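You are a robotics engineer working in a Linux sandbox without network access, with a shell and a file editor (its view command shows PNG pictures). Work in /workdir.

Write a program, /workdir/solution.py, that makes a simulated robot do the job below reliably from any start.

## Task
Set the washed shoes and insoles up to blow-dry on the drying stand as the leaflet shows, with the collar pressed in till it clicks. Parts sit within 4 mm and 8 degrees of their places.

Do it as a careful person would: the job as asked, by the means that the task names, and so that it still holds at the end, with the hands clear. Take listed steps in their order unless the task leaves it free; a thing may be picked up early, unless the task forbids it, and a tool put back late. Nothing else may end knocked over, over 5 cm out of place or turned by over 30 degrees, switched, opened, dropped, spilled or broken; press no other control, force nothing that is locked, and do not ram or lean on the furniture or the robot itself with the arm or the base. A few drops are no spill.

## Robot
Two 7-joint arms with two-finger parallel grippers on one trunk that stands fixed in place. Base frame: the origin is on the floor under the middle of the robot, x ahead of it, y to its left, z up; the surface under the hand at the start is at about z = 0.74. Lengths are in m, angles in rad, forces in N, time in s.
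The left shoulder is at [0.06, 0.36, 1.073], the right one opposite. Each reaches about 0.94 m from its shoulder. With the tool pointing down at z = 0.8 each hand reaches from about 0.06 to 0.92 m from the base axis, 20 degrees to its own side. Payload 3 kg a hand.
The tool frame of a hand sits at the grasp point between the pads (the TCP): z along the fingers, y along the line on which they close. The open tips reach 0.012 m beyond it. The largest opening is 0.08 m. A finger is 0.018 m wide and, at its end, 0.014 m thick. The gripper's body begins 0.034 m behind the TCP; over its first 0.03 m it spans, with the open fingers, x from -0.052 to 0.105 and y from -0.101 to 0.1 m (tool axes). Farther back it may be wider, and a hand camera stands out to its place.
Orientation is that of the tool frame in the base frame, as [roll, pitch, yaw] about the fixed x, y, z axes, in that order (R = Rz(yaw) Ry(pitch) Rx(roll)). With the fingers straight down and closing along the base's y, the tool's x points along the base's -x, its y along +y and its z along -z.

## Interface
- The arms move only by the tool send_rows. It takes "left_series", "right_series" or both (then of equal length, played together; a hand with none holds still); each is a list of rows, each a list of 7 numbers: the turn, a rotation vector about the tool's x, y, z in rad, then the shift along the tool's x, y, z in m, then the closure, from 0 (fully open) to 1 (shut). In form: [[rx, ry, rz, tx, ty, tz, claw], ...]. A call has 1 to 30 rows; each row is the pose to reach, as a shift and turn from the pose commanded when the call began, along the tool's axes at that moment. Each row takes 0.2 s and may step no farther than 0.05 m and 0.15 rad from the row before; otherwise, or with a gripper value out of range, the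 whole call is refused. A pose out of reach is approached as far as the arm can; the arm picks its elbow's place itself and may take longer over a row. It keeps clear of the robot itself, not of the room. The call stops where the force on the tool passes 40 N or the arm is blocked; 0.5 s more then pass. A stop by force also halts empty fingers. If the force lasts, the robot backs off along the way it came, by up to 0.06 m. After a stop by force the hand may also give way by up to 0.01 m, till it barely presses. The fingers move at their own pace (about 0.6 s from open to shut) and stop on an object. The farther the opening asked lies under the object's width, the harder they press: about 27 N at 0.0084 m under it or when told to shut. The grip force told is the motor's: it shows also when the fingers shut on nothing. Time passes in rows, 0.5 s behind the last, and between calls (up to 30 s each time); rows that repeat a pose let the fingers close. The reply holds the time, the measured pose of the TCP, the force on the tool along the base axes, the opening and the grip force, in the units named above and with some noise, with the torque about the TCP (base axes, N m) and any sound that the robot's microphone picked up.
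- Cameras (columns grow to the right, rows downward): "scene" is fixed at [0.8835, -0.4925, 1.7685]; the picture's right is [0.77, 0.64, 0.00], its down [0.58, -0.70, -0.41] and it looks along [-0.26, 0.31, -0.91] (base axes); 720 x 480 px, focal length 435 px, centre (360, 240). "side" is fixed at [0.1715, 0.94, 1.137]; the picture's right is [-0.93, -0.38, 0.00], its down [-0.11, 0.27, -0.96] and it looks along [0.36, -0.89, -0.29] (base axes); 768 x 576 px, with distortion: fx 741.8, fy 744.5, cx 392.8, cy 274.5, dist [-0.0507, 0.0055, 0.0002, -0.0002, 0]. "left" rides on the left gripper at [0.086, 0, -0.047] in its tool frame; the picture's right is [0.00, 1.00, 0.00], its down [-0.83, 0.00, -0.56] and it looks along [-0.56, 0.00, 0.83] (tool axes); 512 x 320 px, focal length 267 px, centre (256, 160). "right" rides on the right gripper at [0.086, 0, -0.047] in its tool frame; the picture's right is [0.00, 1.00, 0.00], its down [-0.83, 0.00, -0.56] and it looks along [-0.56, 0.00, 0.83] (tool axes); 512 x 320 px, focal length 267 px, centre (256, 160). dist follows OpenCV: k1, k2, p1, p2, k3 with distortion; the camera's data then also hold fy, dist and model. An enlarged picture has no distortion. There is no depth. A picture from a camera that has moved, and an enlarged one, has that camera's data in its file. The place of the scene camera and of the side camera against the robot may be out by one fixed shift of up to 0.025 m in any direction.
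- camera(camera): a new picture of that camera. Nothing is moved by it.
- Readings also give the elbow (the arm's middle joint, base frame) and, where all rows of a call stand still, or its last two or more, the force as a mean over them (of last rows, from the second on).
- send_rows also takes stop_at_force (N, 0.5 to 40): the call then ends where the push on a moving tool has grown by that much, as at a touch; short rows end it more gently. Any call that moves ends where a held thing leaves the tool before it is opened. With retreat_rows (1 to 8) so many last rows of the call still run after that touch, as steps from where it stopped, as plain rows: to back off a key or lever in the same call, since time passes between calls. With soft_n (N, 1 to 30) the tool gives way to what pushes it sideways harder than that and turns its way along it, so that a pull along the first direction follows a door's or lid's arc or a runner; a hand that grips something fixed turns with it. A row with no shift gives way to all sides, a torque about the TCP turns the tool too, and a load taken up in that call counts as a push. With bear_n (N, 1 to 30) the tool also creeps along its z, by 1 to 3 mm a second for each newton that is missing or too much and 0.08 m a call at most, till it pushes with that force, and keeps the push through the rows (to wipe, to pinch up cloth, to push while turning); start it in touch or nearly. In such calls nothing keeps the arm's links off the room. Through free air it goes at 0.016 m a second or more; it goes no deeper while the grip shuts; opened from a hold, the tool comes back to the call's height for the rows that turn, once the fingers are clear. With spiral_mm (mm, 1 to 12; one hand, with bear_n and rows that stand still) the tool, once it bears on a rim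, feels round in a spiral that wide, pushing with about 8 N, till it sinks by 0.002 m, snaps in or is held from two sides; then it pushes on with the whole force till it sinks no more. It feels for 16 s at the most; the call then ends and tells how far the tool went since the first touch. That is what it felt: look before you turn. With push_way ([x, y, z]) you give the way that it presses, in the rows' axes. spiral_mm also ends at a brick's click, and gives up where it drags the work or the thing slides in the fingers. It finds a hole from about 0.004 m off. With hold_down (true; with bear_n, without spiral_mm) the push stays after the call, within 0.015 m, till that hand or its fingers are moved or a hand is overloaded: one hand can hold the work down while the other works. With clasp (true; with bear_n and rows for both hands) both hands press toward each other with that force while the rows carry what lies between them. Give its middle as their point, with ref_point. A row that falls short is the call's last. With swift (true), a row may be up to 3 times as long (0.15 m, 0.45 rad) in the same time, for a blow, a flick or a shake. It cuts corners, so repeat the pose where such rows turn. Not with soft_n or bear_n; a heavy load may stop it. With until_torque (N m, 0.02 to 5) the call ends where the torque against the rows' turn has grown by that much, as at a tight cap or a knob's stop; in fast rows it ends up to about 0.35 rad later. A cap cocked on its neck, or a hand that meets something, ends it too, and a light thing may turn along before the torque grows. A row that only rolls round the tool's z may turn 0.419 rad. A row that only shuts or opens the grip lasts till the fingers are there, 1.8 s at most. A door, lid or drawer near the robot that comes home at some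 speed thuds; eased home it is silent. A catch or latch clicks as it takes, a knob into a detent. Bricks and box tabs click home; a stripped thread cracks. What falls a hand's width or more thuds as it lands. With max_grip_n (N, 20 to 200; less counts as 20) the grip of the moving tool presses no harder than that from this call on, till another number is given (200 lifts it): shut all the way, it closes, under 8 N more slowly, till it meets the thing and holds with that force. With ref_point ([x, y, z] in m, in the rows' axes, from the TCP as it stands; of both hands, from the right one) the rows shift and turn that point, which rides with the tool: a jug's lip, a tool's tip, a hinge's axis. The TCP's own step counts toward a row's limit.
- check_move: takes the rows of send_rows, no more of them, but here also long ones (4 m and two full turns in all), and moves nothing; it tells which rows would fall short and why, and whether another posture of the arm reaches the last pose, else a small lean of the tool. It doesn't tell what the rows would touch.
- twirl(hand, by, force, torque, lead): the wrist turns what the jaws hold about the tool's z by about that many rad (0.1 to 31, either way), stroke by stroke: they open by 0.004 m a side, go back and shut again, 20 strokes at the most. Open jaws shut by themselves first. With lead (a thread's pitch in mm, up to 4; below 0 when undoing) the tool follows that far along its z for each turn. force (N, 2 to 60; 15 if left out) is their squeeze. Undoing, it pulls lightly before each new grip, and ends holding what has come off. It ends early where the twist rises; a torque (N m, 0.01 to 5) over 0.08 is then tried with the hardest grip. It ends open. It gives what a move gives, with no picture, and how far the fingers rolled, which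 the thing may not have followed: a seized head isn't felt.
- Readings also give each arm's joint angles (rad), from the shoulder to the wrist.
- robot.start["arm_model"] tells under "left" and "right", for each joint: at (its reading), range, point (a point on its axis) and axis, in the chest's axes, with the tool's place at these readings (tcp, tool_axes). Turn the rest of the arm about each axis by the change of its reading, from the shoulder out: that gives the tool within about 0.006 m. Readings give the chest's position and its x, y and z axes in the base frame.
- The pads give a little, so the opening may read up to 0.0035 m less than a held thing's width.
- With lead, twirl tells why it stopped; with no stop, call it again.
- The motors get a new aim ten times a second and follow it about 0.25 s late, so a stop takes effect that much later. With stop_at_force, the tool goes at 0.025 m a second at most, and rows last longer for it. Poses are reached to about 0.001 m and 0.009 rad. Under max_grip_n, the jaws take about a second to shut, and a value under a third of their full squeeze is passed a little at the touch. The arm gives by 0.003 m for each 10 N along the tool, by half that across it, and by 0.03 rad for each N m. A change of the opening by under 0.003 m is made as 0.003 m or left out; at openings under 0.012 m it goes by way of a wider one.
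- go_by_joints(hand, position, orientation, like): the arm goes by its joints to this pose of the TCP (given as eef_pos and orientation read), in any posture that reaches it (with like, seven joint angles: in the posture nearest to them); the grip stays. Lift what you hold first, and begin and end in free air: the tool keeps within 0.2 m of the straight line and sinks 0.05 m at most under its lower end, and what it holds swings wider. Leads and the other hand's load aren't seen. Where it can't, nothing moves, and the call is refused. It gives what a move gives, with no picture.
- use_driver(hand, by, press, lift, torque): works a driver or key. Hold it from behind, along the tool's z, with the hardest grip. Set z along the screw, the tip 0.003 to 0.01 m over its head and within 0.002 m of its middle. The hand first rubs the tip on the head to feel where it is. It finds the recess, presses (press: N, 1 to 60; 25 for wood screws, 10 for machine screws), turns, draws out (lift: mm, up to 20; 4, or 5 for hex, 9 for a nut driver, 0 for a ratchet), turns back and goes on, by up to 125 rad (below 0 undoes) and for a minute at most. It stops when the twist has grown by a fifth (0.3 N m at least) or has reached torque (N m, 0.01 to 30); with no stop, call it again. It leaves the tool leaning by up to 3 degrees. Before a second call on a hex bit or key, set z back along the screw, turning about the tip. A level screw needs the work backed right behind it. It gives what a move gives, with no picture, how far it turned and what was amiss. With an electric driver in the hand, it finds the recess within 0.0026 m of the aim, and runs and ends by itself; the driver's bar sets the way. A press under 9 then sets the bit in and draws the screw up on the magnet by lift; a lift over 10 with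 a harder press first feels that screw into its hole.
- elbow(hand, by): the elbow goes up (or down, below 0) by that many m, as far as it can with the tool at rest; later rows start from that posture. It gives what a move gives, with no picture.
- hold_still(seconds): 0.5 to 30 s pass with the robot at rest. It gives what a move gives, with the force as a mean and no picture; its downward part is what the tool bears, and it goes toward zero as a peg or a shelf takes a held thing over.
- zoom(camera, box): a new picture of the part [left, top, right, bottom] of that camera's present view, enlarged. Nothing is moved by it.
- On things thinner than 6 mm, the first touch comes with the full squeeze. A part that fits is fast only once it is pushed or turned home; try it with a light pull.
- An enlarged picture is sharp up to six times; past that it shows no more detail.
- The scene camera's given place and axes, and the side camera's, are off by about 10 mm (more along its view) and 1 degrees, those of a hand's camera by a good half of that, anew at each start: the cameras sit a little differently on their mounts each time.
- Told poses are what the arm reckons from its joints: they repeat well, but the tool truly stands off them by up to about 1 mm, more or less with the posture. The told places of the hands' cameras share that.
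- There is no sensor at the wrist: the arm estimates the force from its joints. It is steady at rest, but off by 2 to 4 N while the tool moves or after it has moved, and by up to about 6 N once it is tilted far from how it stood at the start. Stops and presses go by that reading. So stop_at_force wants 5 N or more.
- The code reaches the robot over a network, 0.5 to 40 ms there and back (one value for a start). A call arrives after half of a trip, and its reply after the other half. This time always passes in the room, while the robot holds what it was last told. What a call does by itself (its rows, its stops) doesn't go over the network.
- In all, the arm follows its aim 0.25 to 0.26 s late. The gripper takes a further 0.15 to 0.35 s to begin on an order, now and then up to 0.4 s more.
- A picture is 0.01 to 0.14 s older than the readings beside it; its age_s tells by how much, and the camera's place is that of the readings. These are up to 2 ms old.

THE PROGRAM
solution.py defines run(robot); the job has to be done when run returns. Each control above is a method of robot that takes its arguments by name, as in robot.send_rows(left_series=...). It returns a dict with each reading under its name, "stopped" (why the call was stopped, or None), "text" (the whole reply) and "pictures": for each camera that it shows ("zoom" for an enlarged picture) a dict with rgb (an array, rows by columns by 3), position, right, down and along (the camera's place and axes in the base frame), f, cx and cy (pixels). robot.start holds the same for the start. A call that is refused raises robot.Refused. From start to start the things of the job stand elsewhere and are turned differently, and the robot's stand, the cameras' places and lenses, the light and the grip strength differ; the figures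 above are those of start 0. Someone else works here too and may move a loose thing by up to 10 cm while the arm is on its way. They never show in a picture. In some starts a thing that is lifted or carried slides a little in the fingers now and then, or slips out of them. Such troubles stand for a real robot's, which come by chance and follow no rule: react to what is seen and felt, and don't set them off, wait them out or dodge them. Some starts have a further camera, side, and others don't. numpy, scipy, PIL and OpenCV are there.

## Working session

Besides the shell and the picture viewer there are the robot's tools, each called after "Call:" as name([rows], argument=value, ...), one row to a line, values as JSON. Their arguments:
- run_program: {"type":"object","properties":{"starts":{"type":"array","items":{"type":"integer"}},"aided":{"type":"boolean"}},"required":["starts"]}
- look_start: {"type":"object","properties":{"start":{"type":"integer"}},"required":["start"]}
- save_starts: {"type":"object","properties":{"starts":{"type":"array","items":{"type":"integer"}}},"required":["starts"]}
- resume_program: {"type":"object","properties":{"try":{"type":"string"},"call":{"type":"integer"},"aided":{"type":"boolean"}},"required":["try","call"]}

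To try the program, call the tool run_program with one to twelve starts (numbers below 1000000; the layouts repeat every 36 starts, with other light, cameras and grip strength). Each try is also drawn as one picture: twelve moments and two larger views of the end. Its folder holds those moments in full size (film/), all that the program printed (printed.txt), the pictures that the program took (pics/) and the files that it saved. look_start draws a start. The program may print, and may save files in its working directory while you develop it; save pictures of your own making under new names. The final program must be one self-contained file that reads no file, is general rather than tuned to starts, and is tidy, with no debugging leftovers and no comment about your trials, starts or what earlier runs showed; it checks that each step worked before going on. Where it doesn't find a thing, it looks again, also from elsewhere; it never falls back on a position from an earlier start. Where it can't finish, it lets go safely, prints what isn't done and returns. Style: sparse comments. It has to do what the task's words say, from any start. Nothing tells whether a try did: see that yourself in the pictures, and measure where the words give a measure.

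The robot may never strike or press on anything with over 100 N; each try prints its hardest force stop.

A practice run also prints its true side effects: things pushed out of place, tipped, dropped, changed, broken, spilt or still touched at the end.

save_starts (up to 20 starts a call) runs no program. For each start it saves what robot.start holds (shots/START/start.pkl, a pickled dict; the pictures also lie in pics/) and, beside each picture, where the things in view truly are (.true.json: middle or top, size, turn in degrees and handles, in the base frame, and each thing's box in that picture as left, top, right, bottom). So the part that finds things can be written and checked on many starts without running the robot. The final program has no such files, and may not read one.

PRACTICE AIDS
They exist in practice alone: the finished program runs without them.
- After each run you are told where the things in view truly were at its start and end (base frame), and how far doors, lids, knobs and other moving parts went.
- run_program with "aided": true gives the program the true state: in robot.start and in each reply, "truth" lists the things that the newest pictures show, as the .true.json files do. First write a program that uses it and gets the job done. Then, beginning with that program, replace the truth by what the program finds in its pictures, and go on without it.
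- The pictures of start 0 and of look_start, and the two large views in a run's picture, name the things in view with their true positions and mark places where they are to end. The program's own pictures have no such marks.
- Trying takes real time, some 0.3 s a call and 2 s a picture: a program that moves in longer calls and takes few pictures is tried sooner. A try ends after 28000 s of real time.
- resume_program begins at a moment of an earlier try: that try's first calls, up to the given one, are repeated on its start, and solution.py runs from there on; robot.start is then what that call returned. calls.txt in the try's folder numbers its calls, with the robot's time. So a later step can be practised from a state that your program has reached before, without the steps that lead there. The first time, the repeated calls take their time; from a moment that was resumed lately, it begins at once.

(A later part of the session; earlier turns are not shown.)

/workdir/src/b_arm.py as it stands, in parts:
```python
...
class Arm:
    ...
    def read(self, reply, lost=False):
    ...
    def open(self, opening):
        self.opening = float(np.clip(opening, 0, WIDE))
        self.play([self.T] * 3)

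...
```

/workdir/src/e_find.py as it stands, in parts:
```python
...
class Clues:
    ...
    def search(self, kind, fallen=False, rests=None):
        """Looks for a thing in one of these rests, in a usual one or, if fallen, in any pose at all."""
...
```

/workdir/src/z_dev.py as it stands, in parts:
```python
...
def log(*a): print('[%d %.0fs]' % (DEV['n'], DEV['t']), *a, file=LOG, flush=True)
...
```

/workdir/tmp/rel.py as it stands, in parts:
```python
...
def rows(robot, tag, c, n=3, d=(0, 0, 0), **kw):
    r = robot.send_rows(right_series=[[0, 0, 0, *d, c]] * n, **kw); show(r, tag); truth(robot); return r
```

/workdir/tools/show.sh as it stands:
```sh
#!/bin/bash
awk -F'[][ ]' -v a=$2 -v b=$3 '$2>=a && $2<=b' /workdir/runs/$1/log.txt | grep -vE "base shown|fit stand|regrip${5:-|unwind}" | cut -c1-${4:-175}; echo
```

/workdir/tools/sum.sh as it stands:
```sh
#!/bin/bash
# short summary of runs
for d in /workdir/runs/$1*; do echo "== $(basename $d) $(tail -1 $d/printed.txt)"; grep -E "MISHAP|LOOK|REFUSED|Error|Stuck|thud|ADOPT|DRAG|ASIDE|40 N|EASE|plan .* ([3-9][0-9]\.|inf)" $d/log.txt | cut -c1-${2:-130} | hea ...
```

Call:
run_program(starts=[258,259,260,261,262,263,264,265,266,267,268,269])

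```text
start 258: the program ran to its end; ended at 1199 s after 906 calls; force stops 0; side effects: none; picture: runs/082_start258/film.png
truly, at the start (base frame, m): drying stand middle [0.788, 0.128, 0.761], turned -90.0 degrees; washed green shoe middle [0.615, 0.445, 0.774], turned 117.0 degrees; washed insole middle [0.844, 0.431, 0.782], turned -93.0 degrees; pipe joiner middle [0.701, -0.4, 0.771], turned -39.0 degrees; air spout middle [0.629, -0.154, 0.768], turned 37.0 degrees; washed green shoe middle [0.755, 0.417, 0.774], turned -97.0 degrees; washed insole middle [0.884, 0.43, 0.782], turned -93.0 degrees; pipe joiner middle [0.498, -0.044, 0.771], turned -168.0 degrees; air spout middle [0.789, -0.318, 0.768], turned -76.0 degrees; scent cartridge middle [0.588, -0.271, 0.751], turned 68.0 degrees; travel hair dryer middle [0.774, -0.106, 0.762], turned 14.0 degrees; dryer collar middle [0.705, -0.27, 0.76], turned -88.0 degrees; wooden insole holder middle [0.866, 0.43, 0.76], turned -93.0 degrees; wooden dryer holder middle [0.816, -0.137, 0.758], turned -86.0 degrees
truly, at the end (base frame, m): drying stand middle [0.788, 0.129, 0.761], turned -90.0 degrees; washed green shoe middle [0.831, 0.187, 0.786], turned -90.0 degrees; washed insole middle [0.888, 0.189, 0.784], turned -90.0 degrees; pipe joiner middle [0.743, 0.061, 0.789], turned -56.0 degrees; air spout middle [0.832, 0.1, 0.822], turned -92.0 degrees; washed green shoe middle [0.745, 0.189, 0.786], turned -90.0 degrees; washed insole middle [0.684, 0.189, 0.784], turned -90.0 degrees; pipe joiner middle [0.831, 0.061, 0.789], turned -117.0 degrees; air spout middle [0.744, 0.101, 0.822], turned -91.0 degrees; scent cartridge middle [0.787, -0.004, 0.769], turned 89.0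 degrees; travel hair dryer middle [0.786, -0.048, 0.855], turned -91.0 degrees; dryer collar middle [0.787, -0.003, 0.794], turned -52.0 degrees
All parts are in place.
real 948 robot 1199 calls 906 q3 0.77

start 259: the program ran to its end; ended at 827 s after 593 calls; force stops 0; side effects: none; picture: runs/082_start259/film.png
truly, at the start (base frame, m): drying stand middle [0.753, 0.018, 0.761], turned -91.0 degrees; washed green shoe middle [0.477, 0.273, 0.774], turned 11.0 degrees; washed insole middle [0.869, 0.341, 0.782], turned -85.0 degrees; pipe joiner middle [0.691, -0.467, 0.771], turned 16.0 degrees; air spout middle [0.7, -0.256, 0.768], turned -118.0 degrees; washed green shoe middle [0.674, 0.375, 0.774], turned 54.0 degrees; washed insole middle [0.909, 0.345, 0.782], turned -85.0 degrees; pipe joiner middle [0.56, -0.288, 0.771], turned 100.0 degrees; air spout middle [0.702, -0.346, 0.768], turned -177.0 degrees; scent cartridge middle [0.853, -0.436, 0.751], turned 152.0 degrees; travel hair dryer middle [0.842, -0.312, 0.761], turned 37.0 degrees; dryer collar middle [0.461, -0.159, 0.76], turned -56.0 degrees; wooden insole holder middle [0.89, 0.343, 0.76], turned -85.0 degrees; leaflet middle [1.008, 0.01, 0.873], turned -88.0 degrees
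truly, at the end (base frame, m): drying stand middle [0.753, 0.018, 0.761], turned -91.0 degrees; washed green shoe middle [0.799, 0.077, 0.786], turned -91.0 degrees; washed insole middle [0.854, 0.075, 0.784], turned -91.0 degrees; pipe joiner middle [0.795, -0.05, 0.789], turned 10.0 degrees; air spout middle [0.797, -0.011, 0.822], turned -93.0 degrees; washed green shoe middle [0.71, 0.077, 0.786], turned -91.0 degrees; washed insole middle [0.65, 0.082, 0.784], turned -91.0 degrees; pipe joiner middle [0.708, -0.048, 0.789], turned 122.0 degrees; air spout middle [0.708, -0.009, 0.822], turned -91.0 degrees; travel hair dryer middle [0.749, -0.159, 0.855], turned -91.0 degrees; dryer collar middle [0.75, -0.114, 0.794], turned -52.0 degrees
All parts are in place.
real 751 robot 827 calls 593 q3 1.70

start 260: the program ran to its end; ended at 827 s after 618 calls; force stops 0; side effects: none; picture: runs/082_start260/film.png
truly, at the start (base frame, m): drying stand middle [0.554, 0.13, 0.761], turned -179.0 degrees; washed green shoe middle [0.357, 0.423, 0.774], turned 146.0 degrees; washed insole middle [0.73, 0.396, 0.782], turned -86.0 degrees; pipe joiner middle [0.509, -0.111, 0.771], turned 98.0 degrees; air spout middle [0.451, -0.227, 0.768], turned -11.0 degrees; washed green shoe middle [0.642, 0.39, 0.774], turned -92.0 degrees; washed insole middle [0.77, 0.398, 0.782], turned -86.0 degrees; pipe joiner middle [0.403, -0.12, 0.771], turned 88.0 degrees; air spout middle [0.588, -0.103, 0.768], turned -55.0 degrees; scent cartridge middle [0.56, -0.239, 0.751], turned -124.0 degrees; travel hair dryer middle [0.731, -0.196, 0.817], turned -102.0 degrees; dryer collar middle [0.673, -0.371, 0.76], turned -40.0 degrees; wooden insole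 holder middle [0.752, 0.397, 0.76], turned -86.0 degrees; wooden dryer holder middle [0.74, -0.152, 0.758], turned -102.0 degrees; leaflet middle [0.913, 0.064, 0.873], turned -89.0 degrees
truly, at the end (base frame, m): drying stand middle [0.554, 0.13, 0.761], turned -179.0 degrees; washed green shoe middle [0.614, 0.174, 0.786], turned -178.0 degrees; washed insole middle [0.612, 0.235, 0.784], turned -179.0 degrees; pipe joiner middle [0.488, 0.085, 0.789], turned 125.0 degrees; air spout middle [0.526, 0.173, 0.822], turned -179.0 degrees; washed green shoe middle [0.615, 0.087, 0.786], turned -179.0 degrees; washed insole middle [0.617, 0.027, 0.784], turned -179.0 degrees; pipe joiner middle [0.486, 0.172, 0.789], turned 125.0 degrees; air spout middle [0.528, 0.086, 0.822], turned -179.0 degrees; scent cartridge middle [0.422, 0.128, 0.769], turned 1.0 degrees; travel hair dryer middle [0.377, 0.126, 0.855], turned -180.0 degrees; dryer collar middle [0.422, 0.127, 0.794], turned 1.0 degrees
All parts are in place.
real 697 robot 827 calls 618 q3 0.56

start 261: the program ran to its end; ended at 1131 s after 788 calls; force stops 0; side effects: none; picture: runs/082_start261/film.png
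truly, at the start (base frame, m): drying stand middle [0.623, 0.01, 0.761], turned -90.0 degrees; washed green shoe middle [0.513, 0.317, 0.774], turned -99.0 degrees; washed insole middle [0.72, 0.303, 0.782], turned -90.0 degrees; pipe joiner middle [0.744, -0.433, 0.771], turned 26.0 degrees; air spout middle [0.644, -0.255, 0.768], turned 92.0 degrees; washed green shoe middle [0.854, 0.365, 0.774], turned 97.0 degrees; washed insole middle [0.76, 0.303, 0.782], turned -90.0 degrees; pipe joiner middle [0.466, 0.051, 0.771], turned -46.0 degrees; air spout middle [0.434, -0.227, 0.768], turned -82.0 degrees; scent cartridge middle [0.589, -0.424, 0.751], turned 175.0 degrees; travel hair dryer middle [0.733, -0.319, 0.783], turned 127.0 degrees; dryer collar middle [0.518, -0.322, 0.76], turned 58.0 degrees; wooden dryer holder middle [0.747, -0.249, 0.758], turned -90.0 degrees; wooden insole holder middle [0.742, 0.303, 0.76], turned -90.0 degrees; leaflet middle [0.916, 0.015, 0.873], turned -87.0 degrees
truly, at the end (base frame, m): drying stand middle [0.623, 0.01, 0.761], turned -90.0 degrees; washed green shoe middle [0.667, 0.069, 0.786], turned -90.0 degrees; washed insole middle [0.519, 0.071, 0.784], turned -90.0 degrees; pipe joiner middle [0.667, -0.057, 0.789], turned 65.0 degrees; air spout middle [0.58, -0.018, 0.822], turned -90.0 degrees; washed green shoe middle [0.58, 0.07, 0.786], turned -90.0 degrees; washed insole middle [0.727, 0.071, 0.784], turned -90.0 degrees; pipe joiner middle [0.579, -0.057, 0.789], turned -79.0 degrees; air spout middle [0.668, -0.018, 0.822], turned -91.0 degrees; scent cartridge middle [0.623, -0.123, 0.769], turned -90.0 degrees; travel hair dryer middle [0.623, -0.167, 0.855], turned -91.0 degrees; dryer collar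 middle [0.623, -0.122, 0.794], turned 87.0 degrees
All parts are in place.
real 946 robot 1131 calls 788 q3 1.09

start 262: the program ran to its end; ended at 1100 s after 747 calls; force stops 0; side effects: none; picture: runs/082_start262/film.png
truly, at the start (base frame, m): drying stand middle [0.677, -0.016, 0.761], turned 15.0 degrees; washed green shoe middle [0.728, 0.472, 0.774], turned 154.0 degrees; washed insole middle [0.866, 0.315, 0.782], turned -92.0 degrees; pipe joiner middle [0.518, -0.289, 0.771], turned 103.0 degrees; air spout middle [0.595, -0.438, 0.768], turned 71.0 degrees; washed green shoe middle [0.682, 0.261, 0.774], turned 120.0 degrees; washed insole middle [0.906, 0.313, 0.782], turned -92.0 degrees; pipe joiner middle [0.562, -0.241, 0.771], turned -177.0 degrees; air spout middle [0.714, -0.241, 0.768], turned 31.0 degrees; scent cartridge middle [0.685, -0.326, 0.751], turned -96.0 degrees; travel hair dryer middle [0.875, -0.322, 0.761], turned 12.0 degrees; dryer collar middle [0.813, -0.489, 0.76], turned 121.0 degrees
truly, at the end (base frame, m): drying stand middle [0.677, -0.016, 0.761], turned 15.0 degrees; washed green shoe middle [0.608, 0.008, 0.786], turned 16.0 degrees; washed insole middle [0.647, -0.132, 0.784], turned 15.0 degrees; pipe joiner middle [0.73, 0.044, 0.789], turned 137.0 degrees; air spout middle [0.692, 0.034, 0.822], turned 16.0 degrees; washed green shoe middle [0.632, -0.075, 0.786], turned 16.0 degrees; washed insole middle [0.592, 0.068, 0.784], turned 15.0 degrees; pipe joiner middle [0.753, -0.041, 0.789], turned -176.0 degrees; air spout middle [0.715, -0.052, 0.822], turned 17.0 degrees; scent cartridge middle [0.804, 0.019, 0.769], turned -165.0 degrees; travel hair dryer middle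 [0.847, 0.03, 0.855], turned 15.0 degrees; dryer collar middle [0.804, 0.019, 0.794], turned -120.0 degrees
All parts are in place.
real 924 robot 1100 calls 747 q3 0.81

start 263: the program ran to its end; ended at 1820 s after 1353 calls; force stops 0; side effects: none; picture: runs/082_start263/film.png
truly, at the start (base frame, m): drying stand middle [0.551, 0.076, 0.761], turned -7.0 degrees; washed green shoe middle [0.536, 0.378, 0.774], turned -126.0 degrees; washed insole middle [0.817, 0.401, 0.782], turned -90.0 degrees; pipe joiner middle [0.751, -0.331, 0.771], turned -120.0 degrees; air spout middle [0.806, 0.023, 0.768], turned -134.0 degrees; washed green shoe middle [0.733, 0.333, 0.774], turned -79.0 degrees; washed insole middle [0.857, 0.4, 0.782], turned -90.0 degrees; pipe joiner middle [0.537, -0.233, 0.771], turned -144.0 degrees; air spout middle [0.525, -0.127, 0.768], turned -176.0 degrees; scent cartridge middle [0.639, -0.166, 0.751], turned -171.0 degrees; travel hair dryer middle [0.85, -0.172, 0.817], turned -87.0 degrees; dryer collar middle [0.736, -0.189, 0.76], turned -158.0 degrees; wooden dryer holder middle [0.847, -0.127, 0.758], turned -87.0 degrees; wooden insole holder middle [0.839, 0.401, 0.76], turned -90.0 degrees
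truly, at the end (base frame, m): drying stand middle [0.551, 0.076, 0.761], turned -7.0 degrees; washed green shoe middle [0.497, 0.127, 0.786], turned -6.0 degrees; washed insole middle [0.503, 0.186, 0.784], turned -7.0 degrees; pipe joiner middle [0.613, 0.025, 0.789], turned -63.0 degrees; air spout middle [0.573, 0.03, 0.822], turned -7.0 degrees; washed green shoe middle [0.486, 0.041, 0.786], turned -6.0 degrees; washed insole middle [0.48, -0.021, 0.784], turned -7.0 degrees; pipe joiner middle [0.622, 0.111, 0.789], turned -85.0 degrees; air spout middle [0.583, 0.116, 0.822], turned -6.0 degrees; scent cartridge middle [0.681, 0.061, 0.769], turned 173.0 degrees; travel hair dryer middle [0.726, 0.056, 0.855], turned -7.0 degrees; dryer collar middle [0.682, 0.061, 0.794], turned 9.0 degrees
All parts are in place.
real 1399 robot 1820 calls 1353 q3 1.88

start 264: the program ran to its end; ended at 888 s after 647 calls; force stops 0; side effects: none; picture: runs/082_start264/film.png
truly, at the start (base frame, m): drying stand middle [0.765, 0.013, 0.761], turned -85.0 degrees; washed green shoe middle [0.459, 0.228, 0.774], turned -28.0 degrees; washed insole middle [0.814, 0.31, 0.782], turned -90.0 degrees; pipe joiner middle [0.574, 0.115, 0.771], turned -91.0 degrees; air spout middle [0.592, -0.325, 0.768], turned -48.0 degrees; washed green shoe middle [0.643, 0.312, 0.774], turned -89.0 degrees; washed insole middle [0.854, 0.309, 0.782], turned -90.0 degrees; pipe joiner middle [0.63, -0.233, 0.771], turned 101.0 degrees; air spout middle [0.487, -0.419, 0.768], turned -57.0 degrees; scent cartridge middle [0.749, -0.208, 0.751], turned -77.0 degrees; travel hair dryer middle [0.532, -0.104, 0.761], turned -150.0 degrees; dryer collar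 middle [0.728, -0.367, 0.76], turned 41.0 degrees; wooden insole holder middle [0.835, 0.31, 0.76], turned -90.0 degrees; wooden dryer holder middle [0.838, -0.24, 0.758], turned -90.0 degrees
truly, at the end (base frame, m): drying stand middle [0.766, 0.013, 0.761], turned -85.0 degrees; washed green shoe middle [0.716, 0.069, 0.786], turned -85.0 degrees; washed insole middle [0.861, 0.083, 0.784], turned -85.0 degrees; pipe joiner middle [0.815, -0.05, 0.789], turned -119.0 degrees; air spout middle [0.812, -0.01, 0.822], turned -85.0 degrees; washed green shoe middle [0.805, 0.076, 0.786], turned -84.0 degrees; washed insole middle [0.657, 0.064, 0.784], turned -85.0 degrees; pipe joiner middle [0.728, -0.057, 0.789], turned 112.0 degrees; air spout middle [0.725, -0.018, 0.822], turned -87.0 degrees; scent cartridge middle [0.777, -0.119, 0.769], turned -85.0 degrees; travel hair dryer middle [0.781, -0.162, 0.855], turned -85.0 degrees; dryer collar middle [0.777, -0.118, 0.794], turned 72.0 degrees
All parts are in place.
real 790 robot 888 calls 647 q3 0.62

start 265: the program ran to its end; ended at 1259 s after 887 calls; force stops 0; side effects: none; picture: runs/082_start265/film.png
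truly, at the start (base frame, m): drying stand middle [0.621, 0.084, 0.761], turned 7.0 degrees; washed green shoe middle [0.42, 0.351, 0.774], turned -75.0 degrees; washed insole middle [0.773, 0.367, 0.782], turned -105.0 degrees; pipe joiner middle [0.539, -0.131, 0.771], turned -124.0 degrees; air spout middle [0.524, -0.359, 0.768], turned 97.0 degrees; washed green shoe middle [0.602, 0.352, 0.774], turned -114.0 degrees; washed insole middle [0.812, 0.357, 0.782], turned -105.0 degrees; pipe joiner middle [0.564, -0.454, 0.771], turned 137.0 degrees; air spout middle [0.608, -0.209, 0.768], turned -166.0 degrees; scent cartridge middle [0.388, -0.093, 0.751], turned 48.0 degrees; travel hair dryer middle [0.747, -0.347, 0.761], turned -167.0 degrees; dryer collar middle [0.386, -0.296, 0.76], turned -144.0 degrees; wooden dryer holder middle [0.738, -0.19, 0.758], turned -90.0 degrees; wooden insole holder middle [0.794, 0.362, 0.76], turned -105.0 degrees
truly, at the end (base frame, m): drying stand middle [0.621, 0.084, 0.761], turned 7.0 degrees; washed green shoe middle [0.567, 0.033, 0.786], turned 7.0 degrees; washed insole middle [0.549, 0.18, 0.784], turned 7.0 degrees; pipe joiner middle [0.693, 0.048, 0.789], turned -139.0 degrees; air spout middle [0.654, 0.043, 0.822], turned 7.0 degrees; washed green shoe middle [0.558, 0.12, 0.786], turned 7.0 degrees; washed insole middle [0.574, -0.027, 0.784], turned 7.0 degrees; pipe joiner middle [0.682, 0.135, 0.789], turned 176.0 degrees; air spout middle [0.643, 0.13, 0.822], turned 8.0 degrees; scent cartridge middle [0.752, 0.1, 0.769], turned -173.0 degrees; travel hair dryer middle [0.796, 0.104, 0.855], turned 7.0 degrees; dryer collar middle [0.752, 0.099, 0.794], turned -159.0 degrees
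All parts are in place.
real 1082 robot 1259 calls 887 q3 0.65

start 266: the program ran to its end; ended at 1003 s after 713 calls; force stops 0; side effects: none; picture: runs/082_start266/film.png
truly, at the start (base frame, m): drying stand middle [0.563, -0.086, 0.761], turned -20.0 degrees; washed green shoe middle [0.494, 0.156, 0.774], turned 8.0 degrees; washed insole middle [0.721, 0.206, 0.782], turned -88.0 degrees; pipe joiner middle [0.61, -0.558, 0.771], turned -98.0 degrees; air spout middle [0.385, -0.525, 0.768], turned -176.0 degrees; washed green shoe middle [0.582, 0.318, 0.774], turned -44.0 degrees; washed insole middle [0.761, 0.207, 0.782], turned -88.0 degrees; pipe joiner middle [0.679, -0.451, 0.771], turned -70.0 degrees; air spout middle [0.644, -0.352, 0.768], turned -75.0 degrees; scent cartridge middle [0.428, -0.375, 0.751], turned -133.0 degrees; travel hair dryer middle [0.885, -0.451, 0.762], turned -63.0 degrees; dryer collar middle [0.554, -0.403, 0.76], turned 172.0 degrees; wooden insole holder middle [0.742, 0.207, 0.76], turned -88.0 degrees; wooden dryer holder middle [0.738, -0.34, 0.758], turned -90.0 degrees; leaflet middle [0.917, -0.082, 0.873], turned -88.0 degrees
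truly, at the end (base frame, m): drying stand middle [0.564, -0.086, 0.761], turned -20.0 degrees; washed green shoe middle [0.493, -0.107, 0.786], turned -20.0 degrees; washed insole middle [0.471, -0.162, 0.784], turned -20.0 degrees; pipe joiner middle [0.642, -0.068, 0.789], turned -9.0 degrees; air spout middle [0.574, -0.137, 0.822], turned -20.0 degrees; washed green shoe middle [0.523, -0.025, 0.786], turned -20.0 degrees; washed insole middle [0.543, 0.033, 0.784], turned -20.0 degrees; pipe joiner middle [0.611, -0.15, 0.789], turned -78.0 degrees; air spout middle [0.605, -0.055, 0.822], turned -20.0 degrees; scent cartridge middle [0.688, -0.132, 0.769], turned 160.0 degrees; travel hair dryer middle [0.729, -0.147, 0.855], turned -21.0 degrees; dryer collar middle [0.687, -0.132, 0.794], turned -156.0 degrees; wooden dryer holder middle [0.738, -0.34, 0.758], turned -90.0 degrees
All parts are in place.
real 864 robot 1003 calls 713 q3 0.78

start 267: the program ran to its end; ended at 781 s after 539 calls; force stops 0; side effects: none; picture: runs/082_start267/film.png
truly, at the start (base frame, m): drying stand middle [0.453, 0.021, 0.761], turned 177.0 degrees; washed green shoe middle [0.401, 0.35, 0.774], turned 95.0 degrees; washed insole middle [0.733, 0.288, 0.782], turned -94.0 degrees; pipe joiner middle [0.509, -0.231, 0.771], turned 119.0 degrees; air spout middle [0.414, -0.3, 0.768], turned -97.0 degrees; washed green shoe middle [0.609, 0.306, 0.774], turned -82.0 degrees; washed insole middle [0.773, 0.285, 0.782], turned -94.0 degrees; pipe joiner middle [0.742, -0.066, 0.771], turned -152.0 degrees; air spout middle [0.61, -0.165, 0.768], turned -152.0 degrees; scent cartridge middle [0.659, -0.415, 0.751], turned 145.0 degrees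; travel hair dryer middle [0.83, -0.287, 0.761], turned 125.0 degrees; dryer collar middle [0.569, -0.327, 0.76], turned 154.0 degrees; wooden insole holder middle [0.755, 0.287, 0.76], turned -94.0 degrees; wooden dryer holder middle [0.738, -0.24, 0.758], turned -90.0 degrees
truly, at the end (base frame, m): drying stand middle [0.453, 0.021, 0.761], turned 177.0 degrees; washed green shoe middle [0.511, -0.026, 0.786], turned 178.0 degrees; washed insole middle [0.51, -0.086, 0.784], turned 177.0 degrees; pipe joiner middle [0.384, -0.02, 0.789], turned 167.0 degrees; air spout middle [0.424, -0.023, 0.822], turned 176.0 degrees; washed green shoe middle [0.515, 0.062, 0.786], turned 178.0 degrees; washed insole middle [0.518, 0.122, 0.784], turned 177.0 degrees; pipe joiner middle [0.388, 0.068, 0.789], turned -107.0 degrees; air spout middle [0.427, 0.067, 0.822], turned 178.0 degrees; scent cartridge middle [0.322, 0.027, 0.769], turned -2.0 degrees; travel hair dryer middle [0.277, 0.029, 0.855], turned 177.0 degrees; dryer collar middle [0.322, 0.027, 0.794], turned -175.0 degrees
All parts are in place.
real 825 robot 781 calls 539 q3 0.60

start 268: the program ran to its end; ended at 889 s after 641 calls; force stops 0; side effects: none; picture: runs/082_start268/film.png
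truly, at the start (base frame, m): drying stand middle [0.642, -0.113, 0.761], turned 175.0 degrees; washed green shoe middle [0.522, 0.156, 0.774], turned 39.0 degrees; washed insole middle [0.82, 0.207, 0.782], turned -88.0 degrees; pipe joiner middle [0.753, -0.321, 0.771], turned -90.0 degrees; air spout middle [0.523, -0.327, 0.768], turned 61.0 degrees; washed green shoe middle [0.697, 0.285, 0.774], turned -88.0 degrees; washed insole middle [0.86, 0.209, 0.782], turned -88.0 degrees; pipe joiner middle [0.813, -0.425, 0.771], turned -36.0 degrees; air spout middle [0.658, -0.304, 0.768], turned 24.0 degrees; scent cartridge middle [0.668, -0.545, 0.751], turned 75.0 degrees; travel hair dryer middle [0.859, -0.524, 0.762], turned -55.0 degrees; dryer collar middle [0.655, -0.445, 0.76], turned -35.0 degrees; wooden insole holder middle [0.841, 0.208, 0.76], turned -88.0 degrees
truly, at the end (base frame, m): drying stand middle [0.642, -0.113, 0.761], turned 175.0 degrees; washed green shoe middle [0.699, -0.161, 0.786], turned 175.0 degrees; washed insole middle [0.71, -0.014, 0.784], turned 175.0 degrees; pipe joiner middle [0.579, -0.063, 0.789], turned -93.0 degrees; air spout middle [0.618, -0.065, 0.822], turned 176.0 degrees; washed green shoe middle [0.705, -0.074, 0.786], turned 175.0 degrees; washed insole middle [0.694, -0.218, 0.784], turned 175.0 degrees; pipe joiner middle [0.571, -0.151, 0.789], turned -27.0 degrees; air spout middle [0.61, -0.154, 0.822], turned 176.0 degrees; scent cartridge middle [0.51, -0.101, 0.769], turned 175.0 degrees; travel hair dryer middle [0.468, -0.098, 0.856], turned 175.0 degrees; dryer collar middle [0.511, -0.101, 0.794], turned -55.0 degrees
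All parts are in place.
real 670 robot 889 calls 641 q3 0.55

start 269: the program ran to its end; ended at 1063 s after 781 calls; force stops 0; side effects: none; picture: runs/082_start269/film.png
truly, at the start (base frame, m): drying stand middle [0.609, 0.018, 0.761], turned -93.0 degrees; washed green shoe middle [0.336, 0.065, 0.774], turned -79.0 degrees; washed insole middle [0.753, 0.349, 0.782], turned -89.0 degrees; pipe joiner middle [0.77, -0.127, 0.771], turned -130.0 degrees; air spout middle [0.57, -0.237, 0.768], turned -100.0 degrees; washed green shoe middle [0.651, 0.311, 0.774], turned -117.0 degrees; washed insole middle [0.793, 0.35, 0.782], turned -89.0 degrees; pipe joiner middle [0.509, -0.209, 0.771], turned 28.0 degrees; air spout middle [0.397, -0.116, 0.768], turned 0.0 degrees; scent cartridge middle [0.385, -0.276, 0.751], turned -167.0 degrees; travel hair dryer middle [0.754, -0.408, 0.761], turned -160.0 degrees; dryer collar middle [0.552, -0.463, 0.76], turned 127.0 degrees; wooden dryer holder middle [0.701, -0.301, 0.758], turned -90.0 degrees; wooden insole holder middle [0.775, 0.349, 0.76], turned -89.0 degrees; leaflet middle [0.925, -0.006, 0.873], turned -91.0 degrees
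truly, at the end (base frame, m): drying stand middle [0.609, 0.018, 0.761], turned -93.0 degrees; washed green shoe middle [0.656, 0.075, 0.786], turned -93.0 degrees; washed insole middle [0.509, 0.085, 0.784], turned -93.0 degrees; pipe joiner middle [0.561, -0.046, 0.789], turned -105.0 degrees; air spout middle [0.652, -0.012, 0.822], turned -94.0 degrees; washed green shoe middle [0.568, 0.08, 0.786], turned -93.0 degrees; washed insole middle [0.716, 0.072, 0.784], turned -93.0 degrees; pipe joiner middle [0.649, -0.051, 0.789], turned 30.0 degrees; air spout middle [0.564, -0.007, 0.822], turned -93.0 degrees; scent cartridge middle [0.6, -0.114, 0.769], turned -92.0 degrees; travel hair dryer middle [0.599, -0.158, 0.855], turned -93.0 degrees; dryer collar middle [0.601, -0.113, 0.794], turned 165.0 degrees; wooden dryer holder middle [0.701, -0.301, 0.758], turned -90.0 degrees
All parts are in place.
real 861 robot 1063 calls 781 q3 0.74
```

```bash
cd /workdir && tools/sum.sh 082 150 14; for f in runs/082_start*/log.txt; do grep " END " $f | awk '{printf "%s ", $4} {$1=$2=$3=$4=""; printf "%s", $0}' | tr -s ' ' | sed 's/shoe\|insole\|joiner\|spout\|cartridge\|collar\|dryer//g' | tr -s ' ' ; echo; done
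```

```text
== 082_start258 real 948 robot 1199 calls 906 q3 0.77
[103 147s] MISHAP the shoe is not where it was
[202 288s] plan insole 39.7 1 Stop
[582 742s] plan dryer 53.9 3 Stop
[611 797s] ADOPT
[624 812s] plan dryer 31.8 2 Stop
== 082_start259 real 751 robot 827 calls 593 q3 1.70
[81 136s] ADOPT
[166 235s] plan insole 39.2 1 Stop
[207 298s] plan insole 43.9 1 Stop
[412 562s] plan cartridge 33.8 1 Stop
== 082_start260 real 697 robot 827 calls 618 q3 0.56
== 082_start261 real 946 robot 1131 calls 788 q3 1.09
[337 477s] ADOPT
[500 697s] plan dryer 49.7 3 Stop
[547 771s] MISHAP the dryer slipped out of the fingers
== 082_start262 real 924 robot 1100 calls 747 q3 0.81
[112 166s] ADOPT
[184 274s] plan insole 43.4 1 Stop
[345 469s] MISHAP the spout slipped out of the fingers
[389 534s] plan spout 45.5 1 Handover
[447 616s] plan cartridge 41.2 2 Stop
[559 764s] plan dryer 45.9 1 Handover
[612 877s] ADOPT
[663 963s] MISHAP the insole is not where it was
== 082_start263 real 1399 robot 1820 calls 1353 q3 1.88
[102 141s] MISHAP the shoe slipped out of the fingers
[349 446s] ADOPT
[394 497s] MISHAP the joiner slipped out of the fingers
[533 662s] ADOPT
[571 708s] ADOPT
[611 760s] ADOPT
[639 793s] MISHAP the collar slipped out of the fingers
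[705 884s] MISHAP the collar slipped out of the fingers
[766 956s] plan collar 51.6 1 Handover
[787 1006s] MISHAP the collar slipped out of the fingers
[847 1079s] plan collar inf 0 []
[847 1079s] ASIDE collar [ 823. -258.   20.] inf 0
[847 1079s] ASIDE dryer [ 850. -172.   77.] 25.7 1
[882 1155s] MISHAP there is no way to bring the collar to its place
== 082_start264 real 790 robot 888 calls 647 q3 0.62
[126 177s] plan insole 34.4 1 Stop
== 082_start265 real 1082 robot 1259 calls 887 q3 0.65
[487 625s] MISHAP the collar is not well between the fingers
[551 715s] plan dryer 42.6 1 Handover
[626 856s] ADOPT
[630 866s] ADOPT
[634 891s] MISHAP the dryer does not go down into its place
== 082_start266 real 864 robot 1003 calls 713 q3 0.78
[485 652s] plan dryer 45.3 3 Stop
== 082_start267 real 825 robot 781 calls 539 q3 0.60
[461 623s] plan dryer 42.2 1 Handover
== 082_start268 real 670 robot 889 calls 641 q3 0.55
[176 257s] plan insole 40.4 2 Stop
[418 565s] MISHAP the cartridge is not where it was
[528 712s] plan dryer 31.8 2 Stop
== 082_start269 real 861 robot 1063 calls 781 q3 0.74
[77 130s] MISHAP the shoe slipped out of the fingers
[152 234s] ADOPT
[159 243s] MISHAP the shoe has turned too far in the fingers
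[169 263s] ADOPT
[179 282s] ADOPT
[226 354s] ADOPT
[238 364s] ADOPT
 [1.4 0.6] [1.9 0.3] [0.4 4.7] [0.7 5.9] [0.1 0. ] [0.8 0. ] [1.1 1.3] [1.6 0.9] [0.3 0.5] [1.6 0. ] [1.7 0.7]
 [1.1 0.4] [2. 0.1] [1.5 5.3] [0.9 5.4] [0.4 0. ] [0.3 0. ] [0.6 1.3] [1. 1.4] [0.6 0.1] [0.4 0. ] [0.6 0.9]
 [1.2 0.3] [0.5 0.3] [0.8 4.5] [0.5 5.1] [0.9 0. ] [0.5 0. ] [1.3 1.4] [0.9 1.1] [1.6 0.3] [0.5 0. ] [0.6 0.8]
 [1.2 0.6] [1.4 1.1] [0.6 5.3] [0.9 4.5] [0. 0.] [0. 0.] [0.7 0.4] [1. 0.8] [0. 0.] [0.8 0. ] [0.4 0.8]
 [1.8 0.1] [2.5 0.5] [1.3 5.7] [1.7 5.5] [0. 0.] [0. 0.] [0.7 1.8] [0.2 0.3] [0. 0.] [0.2 0. ] [0.6 0.5]
 [1.9 1.1] [0.4 0.7] [1.4 4.7] [0.3 5.1] [0. 0.] [0. 0.] [0.9 1. ] [1.2 0.8] [1.7 0.6] [0.4 0. ] [0.8 0.3]
 [0.4 0. ] [1.7 0.4] [1. 5.2] [0.6 3.7] [0.6 0. ] [0.2 0. ] [1.6 1.6] [0.8 0.6] [0.8 0.2] [0.7 0. ] [0.6 0.4]
 [1.6 0.3] [2.1 0.2] [1.4 4.2] [0.9 5.3] [0. 0.] [0. 0.] [1.1 1.2] [1.2 2. ] [0. 0.] [1.7 0. ] [0.7 0.5]
 [1.7 0.3] [1.4 0. ] [1. 5.] [0.6 4.7] [0.5 0. ] [0.7 0. ] [0.8 0.4] [0.6 1.8] [0.4 0. ] [1.6 0. ] [0.4 1. ]
 [0.9 0.2] [0.5 0.1] [0.7 5. ] [1.3 2.6] [0.8 0. ] [0.6 0. ] [1.3 1. ] [1.5 1.8] [0.1 0.3] [1.8 0. ] [0.7 0.2]
 [1.6 0.2] [2.8 0.4] [1.3 4.9] [1.1 3. ] [0. 0.] [0. 0.] [1.6 1.3] [1.1 0.7] [0.4 0.1] [0.5 0. ] [1.6 1.1]
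 [0.5 0. ] [0.8 0.1] [1.1 3.6] [1. 4.6] [0.2 0. ] [0.9 0. ] [0.9 0.7] [1. 0.8] [1. 1.3] [0.3 0. ] [0.3 0.4]
```

```bash
cd /workdir && tools/show.sh 082_start263 620 790 250 | grep -v " fit \(shoe\|ins\|joi\|spo\|car\|dry\|stand\)"; echo; tools/show.sh 082_start265 470 500 200 | grep -v " fit \(shoe\|ins\|joi\|spo\|car\|dry\|stand\)"
```

```text
[622 773s]   rows {'stop_at_force': 7} F [ 4.5  1.2 -0.5] gap 0.0052 STOP stopped in row 6 (right hand): FORCE []
[622 773s] touch: left 0.1
[622 773s] put: left 0.1
[623 775s]   open right 12.8 -> gap 13.2 F [-0.4  0.3 -0.4] q [ 0.52  1.04  0.1   1.2  -0.09  0.93  0.75]
[626 777s] placed [ 0.1 -0.  -0.   0.  -0.  -0. ] [0.1 0. ] 
[626 777s] plan collar 12.2 1 Stop
[626 777s] TAKE right collar grasp [ 0.  0. 30.  0.  0.  0.] opening 74 tool [ 736.6 -188.8   30.     0.     0.    35. ]
[629 782s]  fit collar 1 q 0.96 [ 736.4 -189.2    0.    -0.     0.   -85. ] moved 0.4 0.0
[631 783s]  fit collar 1 q 0.94 [ 736.6 -189.1    0.     0.     0.   -85. ] moved 0.3 0.0
[637 791s]   open right 0 -> gap 54.0 F [-0.4  0.4  0. ] q [ 0.11  0.89  0.16  1.54 -0.19  0.73 -0.26]
[638 791s]  grip collar q 0.92 delta [ 0.8 -0.1 -1.2  0.1 -0.4  0. ]
[638 791s] PUT [682.1  61.5  34.   -0.   -0.   83.5] tool [682.1  61.5  64.8  -0.   -0.   83.5] F [-0.4  0.4  0. ]
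[639 793s]   rows {} F [ 1.   0.5 -1.6] gap 0.0361 STOP stopped in row 5 (right hand): the held thing left the tool; the commanded pose is now the measured one []
[639 793s] MISHAP the collar slipped out of the fingers
[658 813s] find collar 1.8 [ 741.1 -195.8   -0.     0.     0.    95. ]
[678 840s] find collar 1.87 [ 741.1 -195.9   -0.     0.     0.    95. ]
[689 858s] plan collar 12.3 1 Stop
[689 858s] TAKE right collar grasp [ 0.  0. 30.  0.  0.  0.] opening 74 tool [ 741.1 -195.9   30.    -0.     0.    35. ]
[694 871s]  fit collar 1 q 0.97 [ 740.7 -196.    -0.     0.     0.    95. ] moved 0.4 0.0
[696 872s]  fit collar 1 q 0.97 [ 740.9 -195.8   -0.    -0.     0.    95. ] moved 0.2 0.0
[702 880s]   open right 0 -> gap 53.8 F [ 0.   1.5 -1.6] q [ 0.3   0.88 -0.07  1.54  0.08  0.72 -0.43]
[703 880s]  grip collar q 0.90 delta [ 0.8 -0.1 -1.2 -0.  -0.3  0. ]
[703 880s] PUT [682.9  61.8  34.   -0.    0.  158.5] tool [682.9  61.8  64.2  -0.    0.  158.5] F [ 0.   1.5 -1.6]
[705 884s]   rows {} F [-0.8  0.4 -0.1] gap 0.0 STOP stopped in row 6 (right hand): the held thing left the tool; the commanded pose is now the measured one []
[705 884s] MISHAP the collar slipped out of the fingers
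[727 907s] find collar 1.62 [ 816.6 -259.1   40.5 -179.2   -0.    89.5]
[751 937s] find collar 1.83 [ 816.6 -259.    40.2 -179.7   -0.1   90.5]
[766 956s] plan collar 51.6 1 Handover
[766 956s] TAKE right collar grasp [  4.    0.   17.1 180.  -30.   -0. ] opening 74 tool [ 817.6 -262.8   23.2   -0.3   30.2  -74.6]
[778 996s]  fit collar 1 q 1.00 [ 816.2 -259.1   40.2 -179.7   -0.1   92.1] moved 0.4 1.5
[780 998s]  fit collar 1 q 1.00 [ 815.9 -258.9   40.2 -179.7   -0.1   93.3] moved 0.4 1.3
[784 1004s]   open right 0 -> gap 55.4 F [-1.6 -0.3 -0.7] q [ 0.02  1.34 -0.02  0.7   0.54  1.31  1.07]
[785 1004s]  grip collar q 0.85 delta [ 0.4 -0.1 -0.4 -0.3  0.  -0.1]
[787 1006s]   rows {} F [-1.6 -0.4 -2.6] gap 0.0 STOP stopped in row 1 (right hand): the held thing left the tool; the commanded pose is now the measured one []
[787 1006s] MISHAP the collar slipped out of the fingers


[472 602s] placed [ 0.3 -0.1  0.  -0.  -0.  -0.1] [0.3 0.1] 
[472 602s] plan collar 14.7 1 Stop
[472 602s] TAKE left collar grasp [ 0.  0. 30.  0.  0.  0.] opening 74 tool [ 385.9 -296.5   30.     0.     0.  -115.3]
[478 614s]  fit collar 1 q 0.93 [ 384.9 -297.6    0.     0.     0.  -130.3] moved 1.4 0.0
[480 615s]  fit collar 1 q 0.91 [ 384.4 -297.7    0.     0.     0.  -130.3] moved 0.5 0.0
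[486 623s]   open left 0 -> gap 0.0 F [ 1.5 -1.1 -0.1] q [ 1.    0.99  0.14  1.35 -0.16  0.82 -0.82]
[487 625s]   open left 74 -> gap 73.8 F [ 1.5 -1.2 -0.1] q [ 1.    0.99  0.14  1.35 -0.16  0.82 -0.82]
[487 625s] MISHAP the collar is not well between the fingers
[498 640s] find collar 1.81 [ 411.7 -207.4   -0.    -0.    -0.   106.1]
```

```bash
cd /workdir && grep -n "def collar_mesh" -A8 src/a_geometry.py; cat > tmp/t9.py <<'EOF'
import re,glob,collections
N=collections.Counter(); SL=collections.Counter(); rows=[]
for f in sorted(glob.glob('runs/0[5-8][0-9]_start*/log.txt')):
    L=open(f).read().split('\n')
    if any('FUMBLED' in l for l in L): continue
    trouble=sum('slipped' in l for l in L)
    kind=None
    for i,l in enumerate(L):
        m=re.search(r'TAKE (\w+) (\w+) grasp \[([^\]]*)\]',l)
        if m: kind,g=m[2],' '.join(m[3].split())
        m=re.search(r'open \w+ 0 -> gap ([\d.]+)',l)
        if m and kind:
            out='?'
            for k in L[i+1:]:
                if 'slipped' in k: out='SLIP'; break
                if 'put: left' in k or 'MISHAP' in k or ' 0 -> gap' in k: out='ok'; break
            if trouble: N[kind]+=1; SL[kind]+=out=='SLIP'
            if kind=='collar' and trouble: rows.append((f[5:17],m[1],out,g))
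print({k:(SL[k],N[k]) for k in N})
for r in rows: print(*r)
EOF
python3 tmp/t9.py
```

```text
278:def collar_mesh():
279-    return Mesh(lathe([(16, 0), (22.4, 0), (22.4, 8), (28, 8), (28, 40), (20.3, 40), (20.3, 12), (16, 12), (16, 0)],
280-                      'o'))
281-
282-
283-def dryer_mesh():
284-    barrel = lathe([(0, 0), (20, 0), (20, 30), (20.6, 30.5), (25.6, 62), (27.8, 90), (28.2, 111.8), (26, 126),
285-                    (19.4, 135.5), (10, 138.1), (0, 139.3)], 'mmmwwwpppp')
286-    handle = lathe([(13.45, 20), (13.45, 63.5), (17.25, 63.5), (17.25, 101), (13.45, 101), (13.45, 112.7),
{'shoe': (14, 88), 'insole': (4, 80), 'joiner': (3, 63), 'spout': (7, 114), 'cartridge': (2, 33), 'collar': (7, 39), 'dryer': (6, 62)}
050_start58/ 55.1 ok 0. 0. 30. 0. 0. 0.
051_start111 55.5 ok 0. 0. 30. 0. 0. 0.
052_start116 54.7 ok 0. 0. 30. 0. 0. -180.
052_start119 55.1 ok 0. 0. 30. 0. 0. 0.
052_start119 53.8 ok 0. 0. 30. 0. 15. 0.
057_start121 55.6 ok 0. 0. 30. 0. 0. 0.
057_start123 54.6 ok 0. 0. 30. 0. 0. 0.
057_start127 55.3 ok 0. 0. 30. 0. 0. 0.
064_start33/ 54.7 ok 0. 0. 30. 0. 0. 0.
068_start213 53.8 ok 0. 0. 30. 0. 0. 0.
073_start225 54.8 ok 0. 0. 30. 0. 0. 0.
073_start227 54.9 ok 0. 0. 30. 0. 0. 0.
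073_start230 54.8 ok 0. 0. 30. 0. 0. 0.
073_start232 54.3 ok 0. 0. 30. 0. 0. 0.
078_start240 55.5 ok 0. 0. 30. 0. 0. 0.
078_start241 55.4 ok 0. 0. 30. 0. 0. 0.
078_start244 54.9 SLIP 0. 0. 30. 0. 0. 0.
078_start244 55.2 ok 0. 0. 30. 0. 0. 0.
078_start246 55.5 ok 0. 0. 30. 0. 0. 0.
079_start249 55.5 ok 0. 0. 30. 0. 0. 0.
079_start252 55.5 ok 0. 0. 30. 0. 0. 0.
079_start256 55.5 ok 0. 0. 30. 0. 0. 0.
079_start257 54.1 ok 0. 0. 30. 0. 0. 0.
081_start236 54.8 ok 0. 0. 30. 0. 0. 0.
081_start236 55.4 ok 0. 0. 30. 0. 0. 0.
081_start244 54.3 SLIP 0. 0. 30. 0. 0. 0.
081_start244 55.2 ok 4. 0. 17.1 180. 30. 180.
081_start244 54.6 SLIP 4. 0. 17.1 180. 30. 180.
081_start250 53.6 SLIP 0. 0. 30. 0. 0. 0.
081_start250 55.5 ok 0. 0. 30. 0. 0. 0.
081_start250 55.5 ok 0. 0. 30. 0. 0. 0.
082_start261 54.0 ok 0. 0. 30. 0. 0. 0.
082_start262 53.8 ok 0. 0. 30. 0. 15. 180.
082_start263 54.0 SLIP 0. 0. 30. 0. 0. 0.
082_start263 53.8 SLIP 0. 0. 30. 0. 0. 0.
082_start263 55.4 SLIP 4. 0. 17.1 180. -30. -0.
082_start263 53.8 ok 4. 0. 17.1 180. -30. -0.
082_start263 55.5 ok 4. 0. 17.1 180. -30. -0.
082_start269 55.4 ok 0. 0. 30. 0. 0. 0.
```

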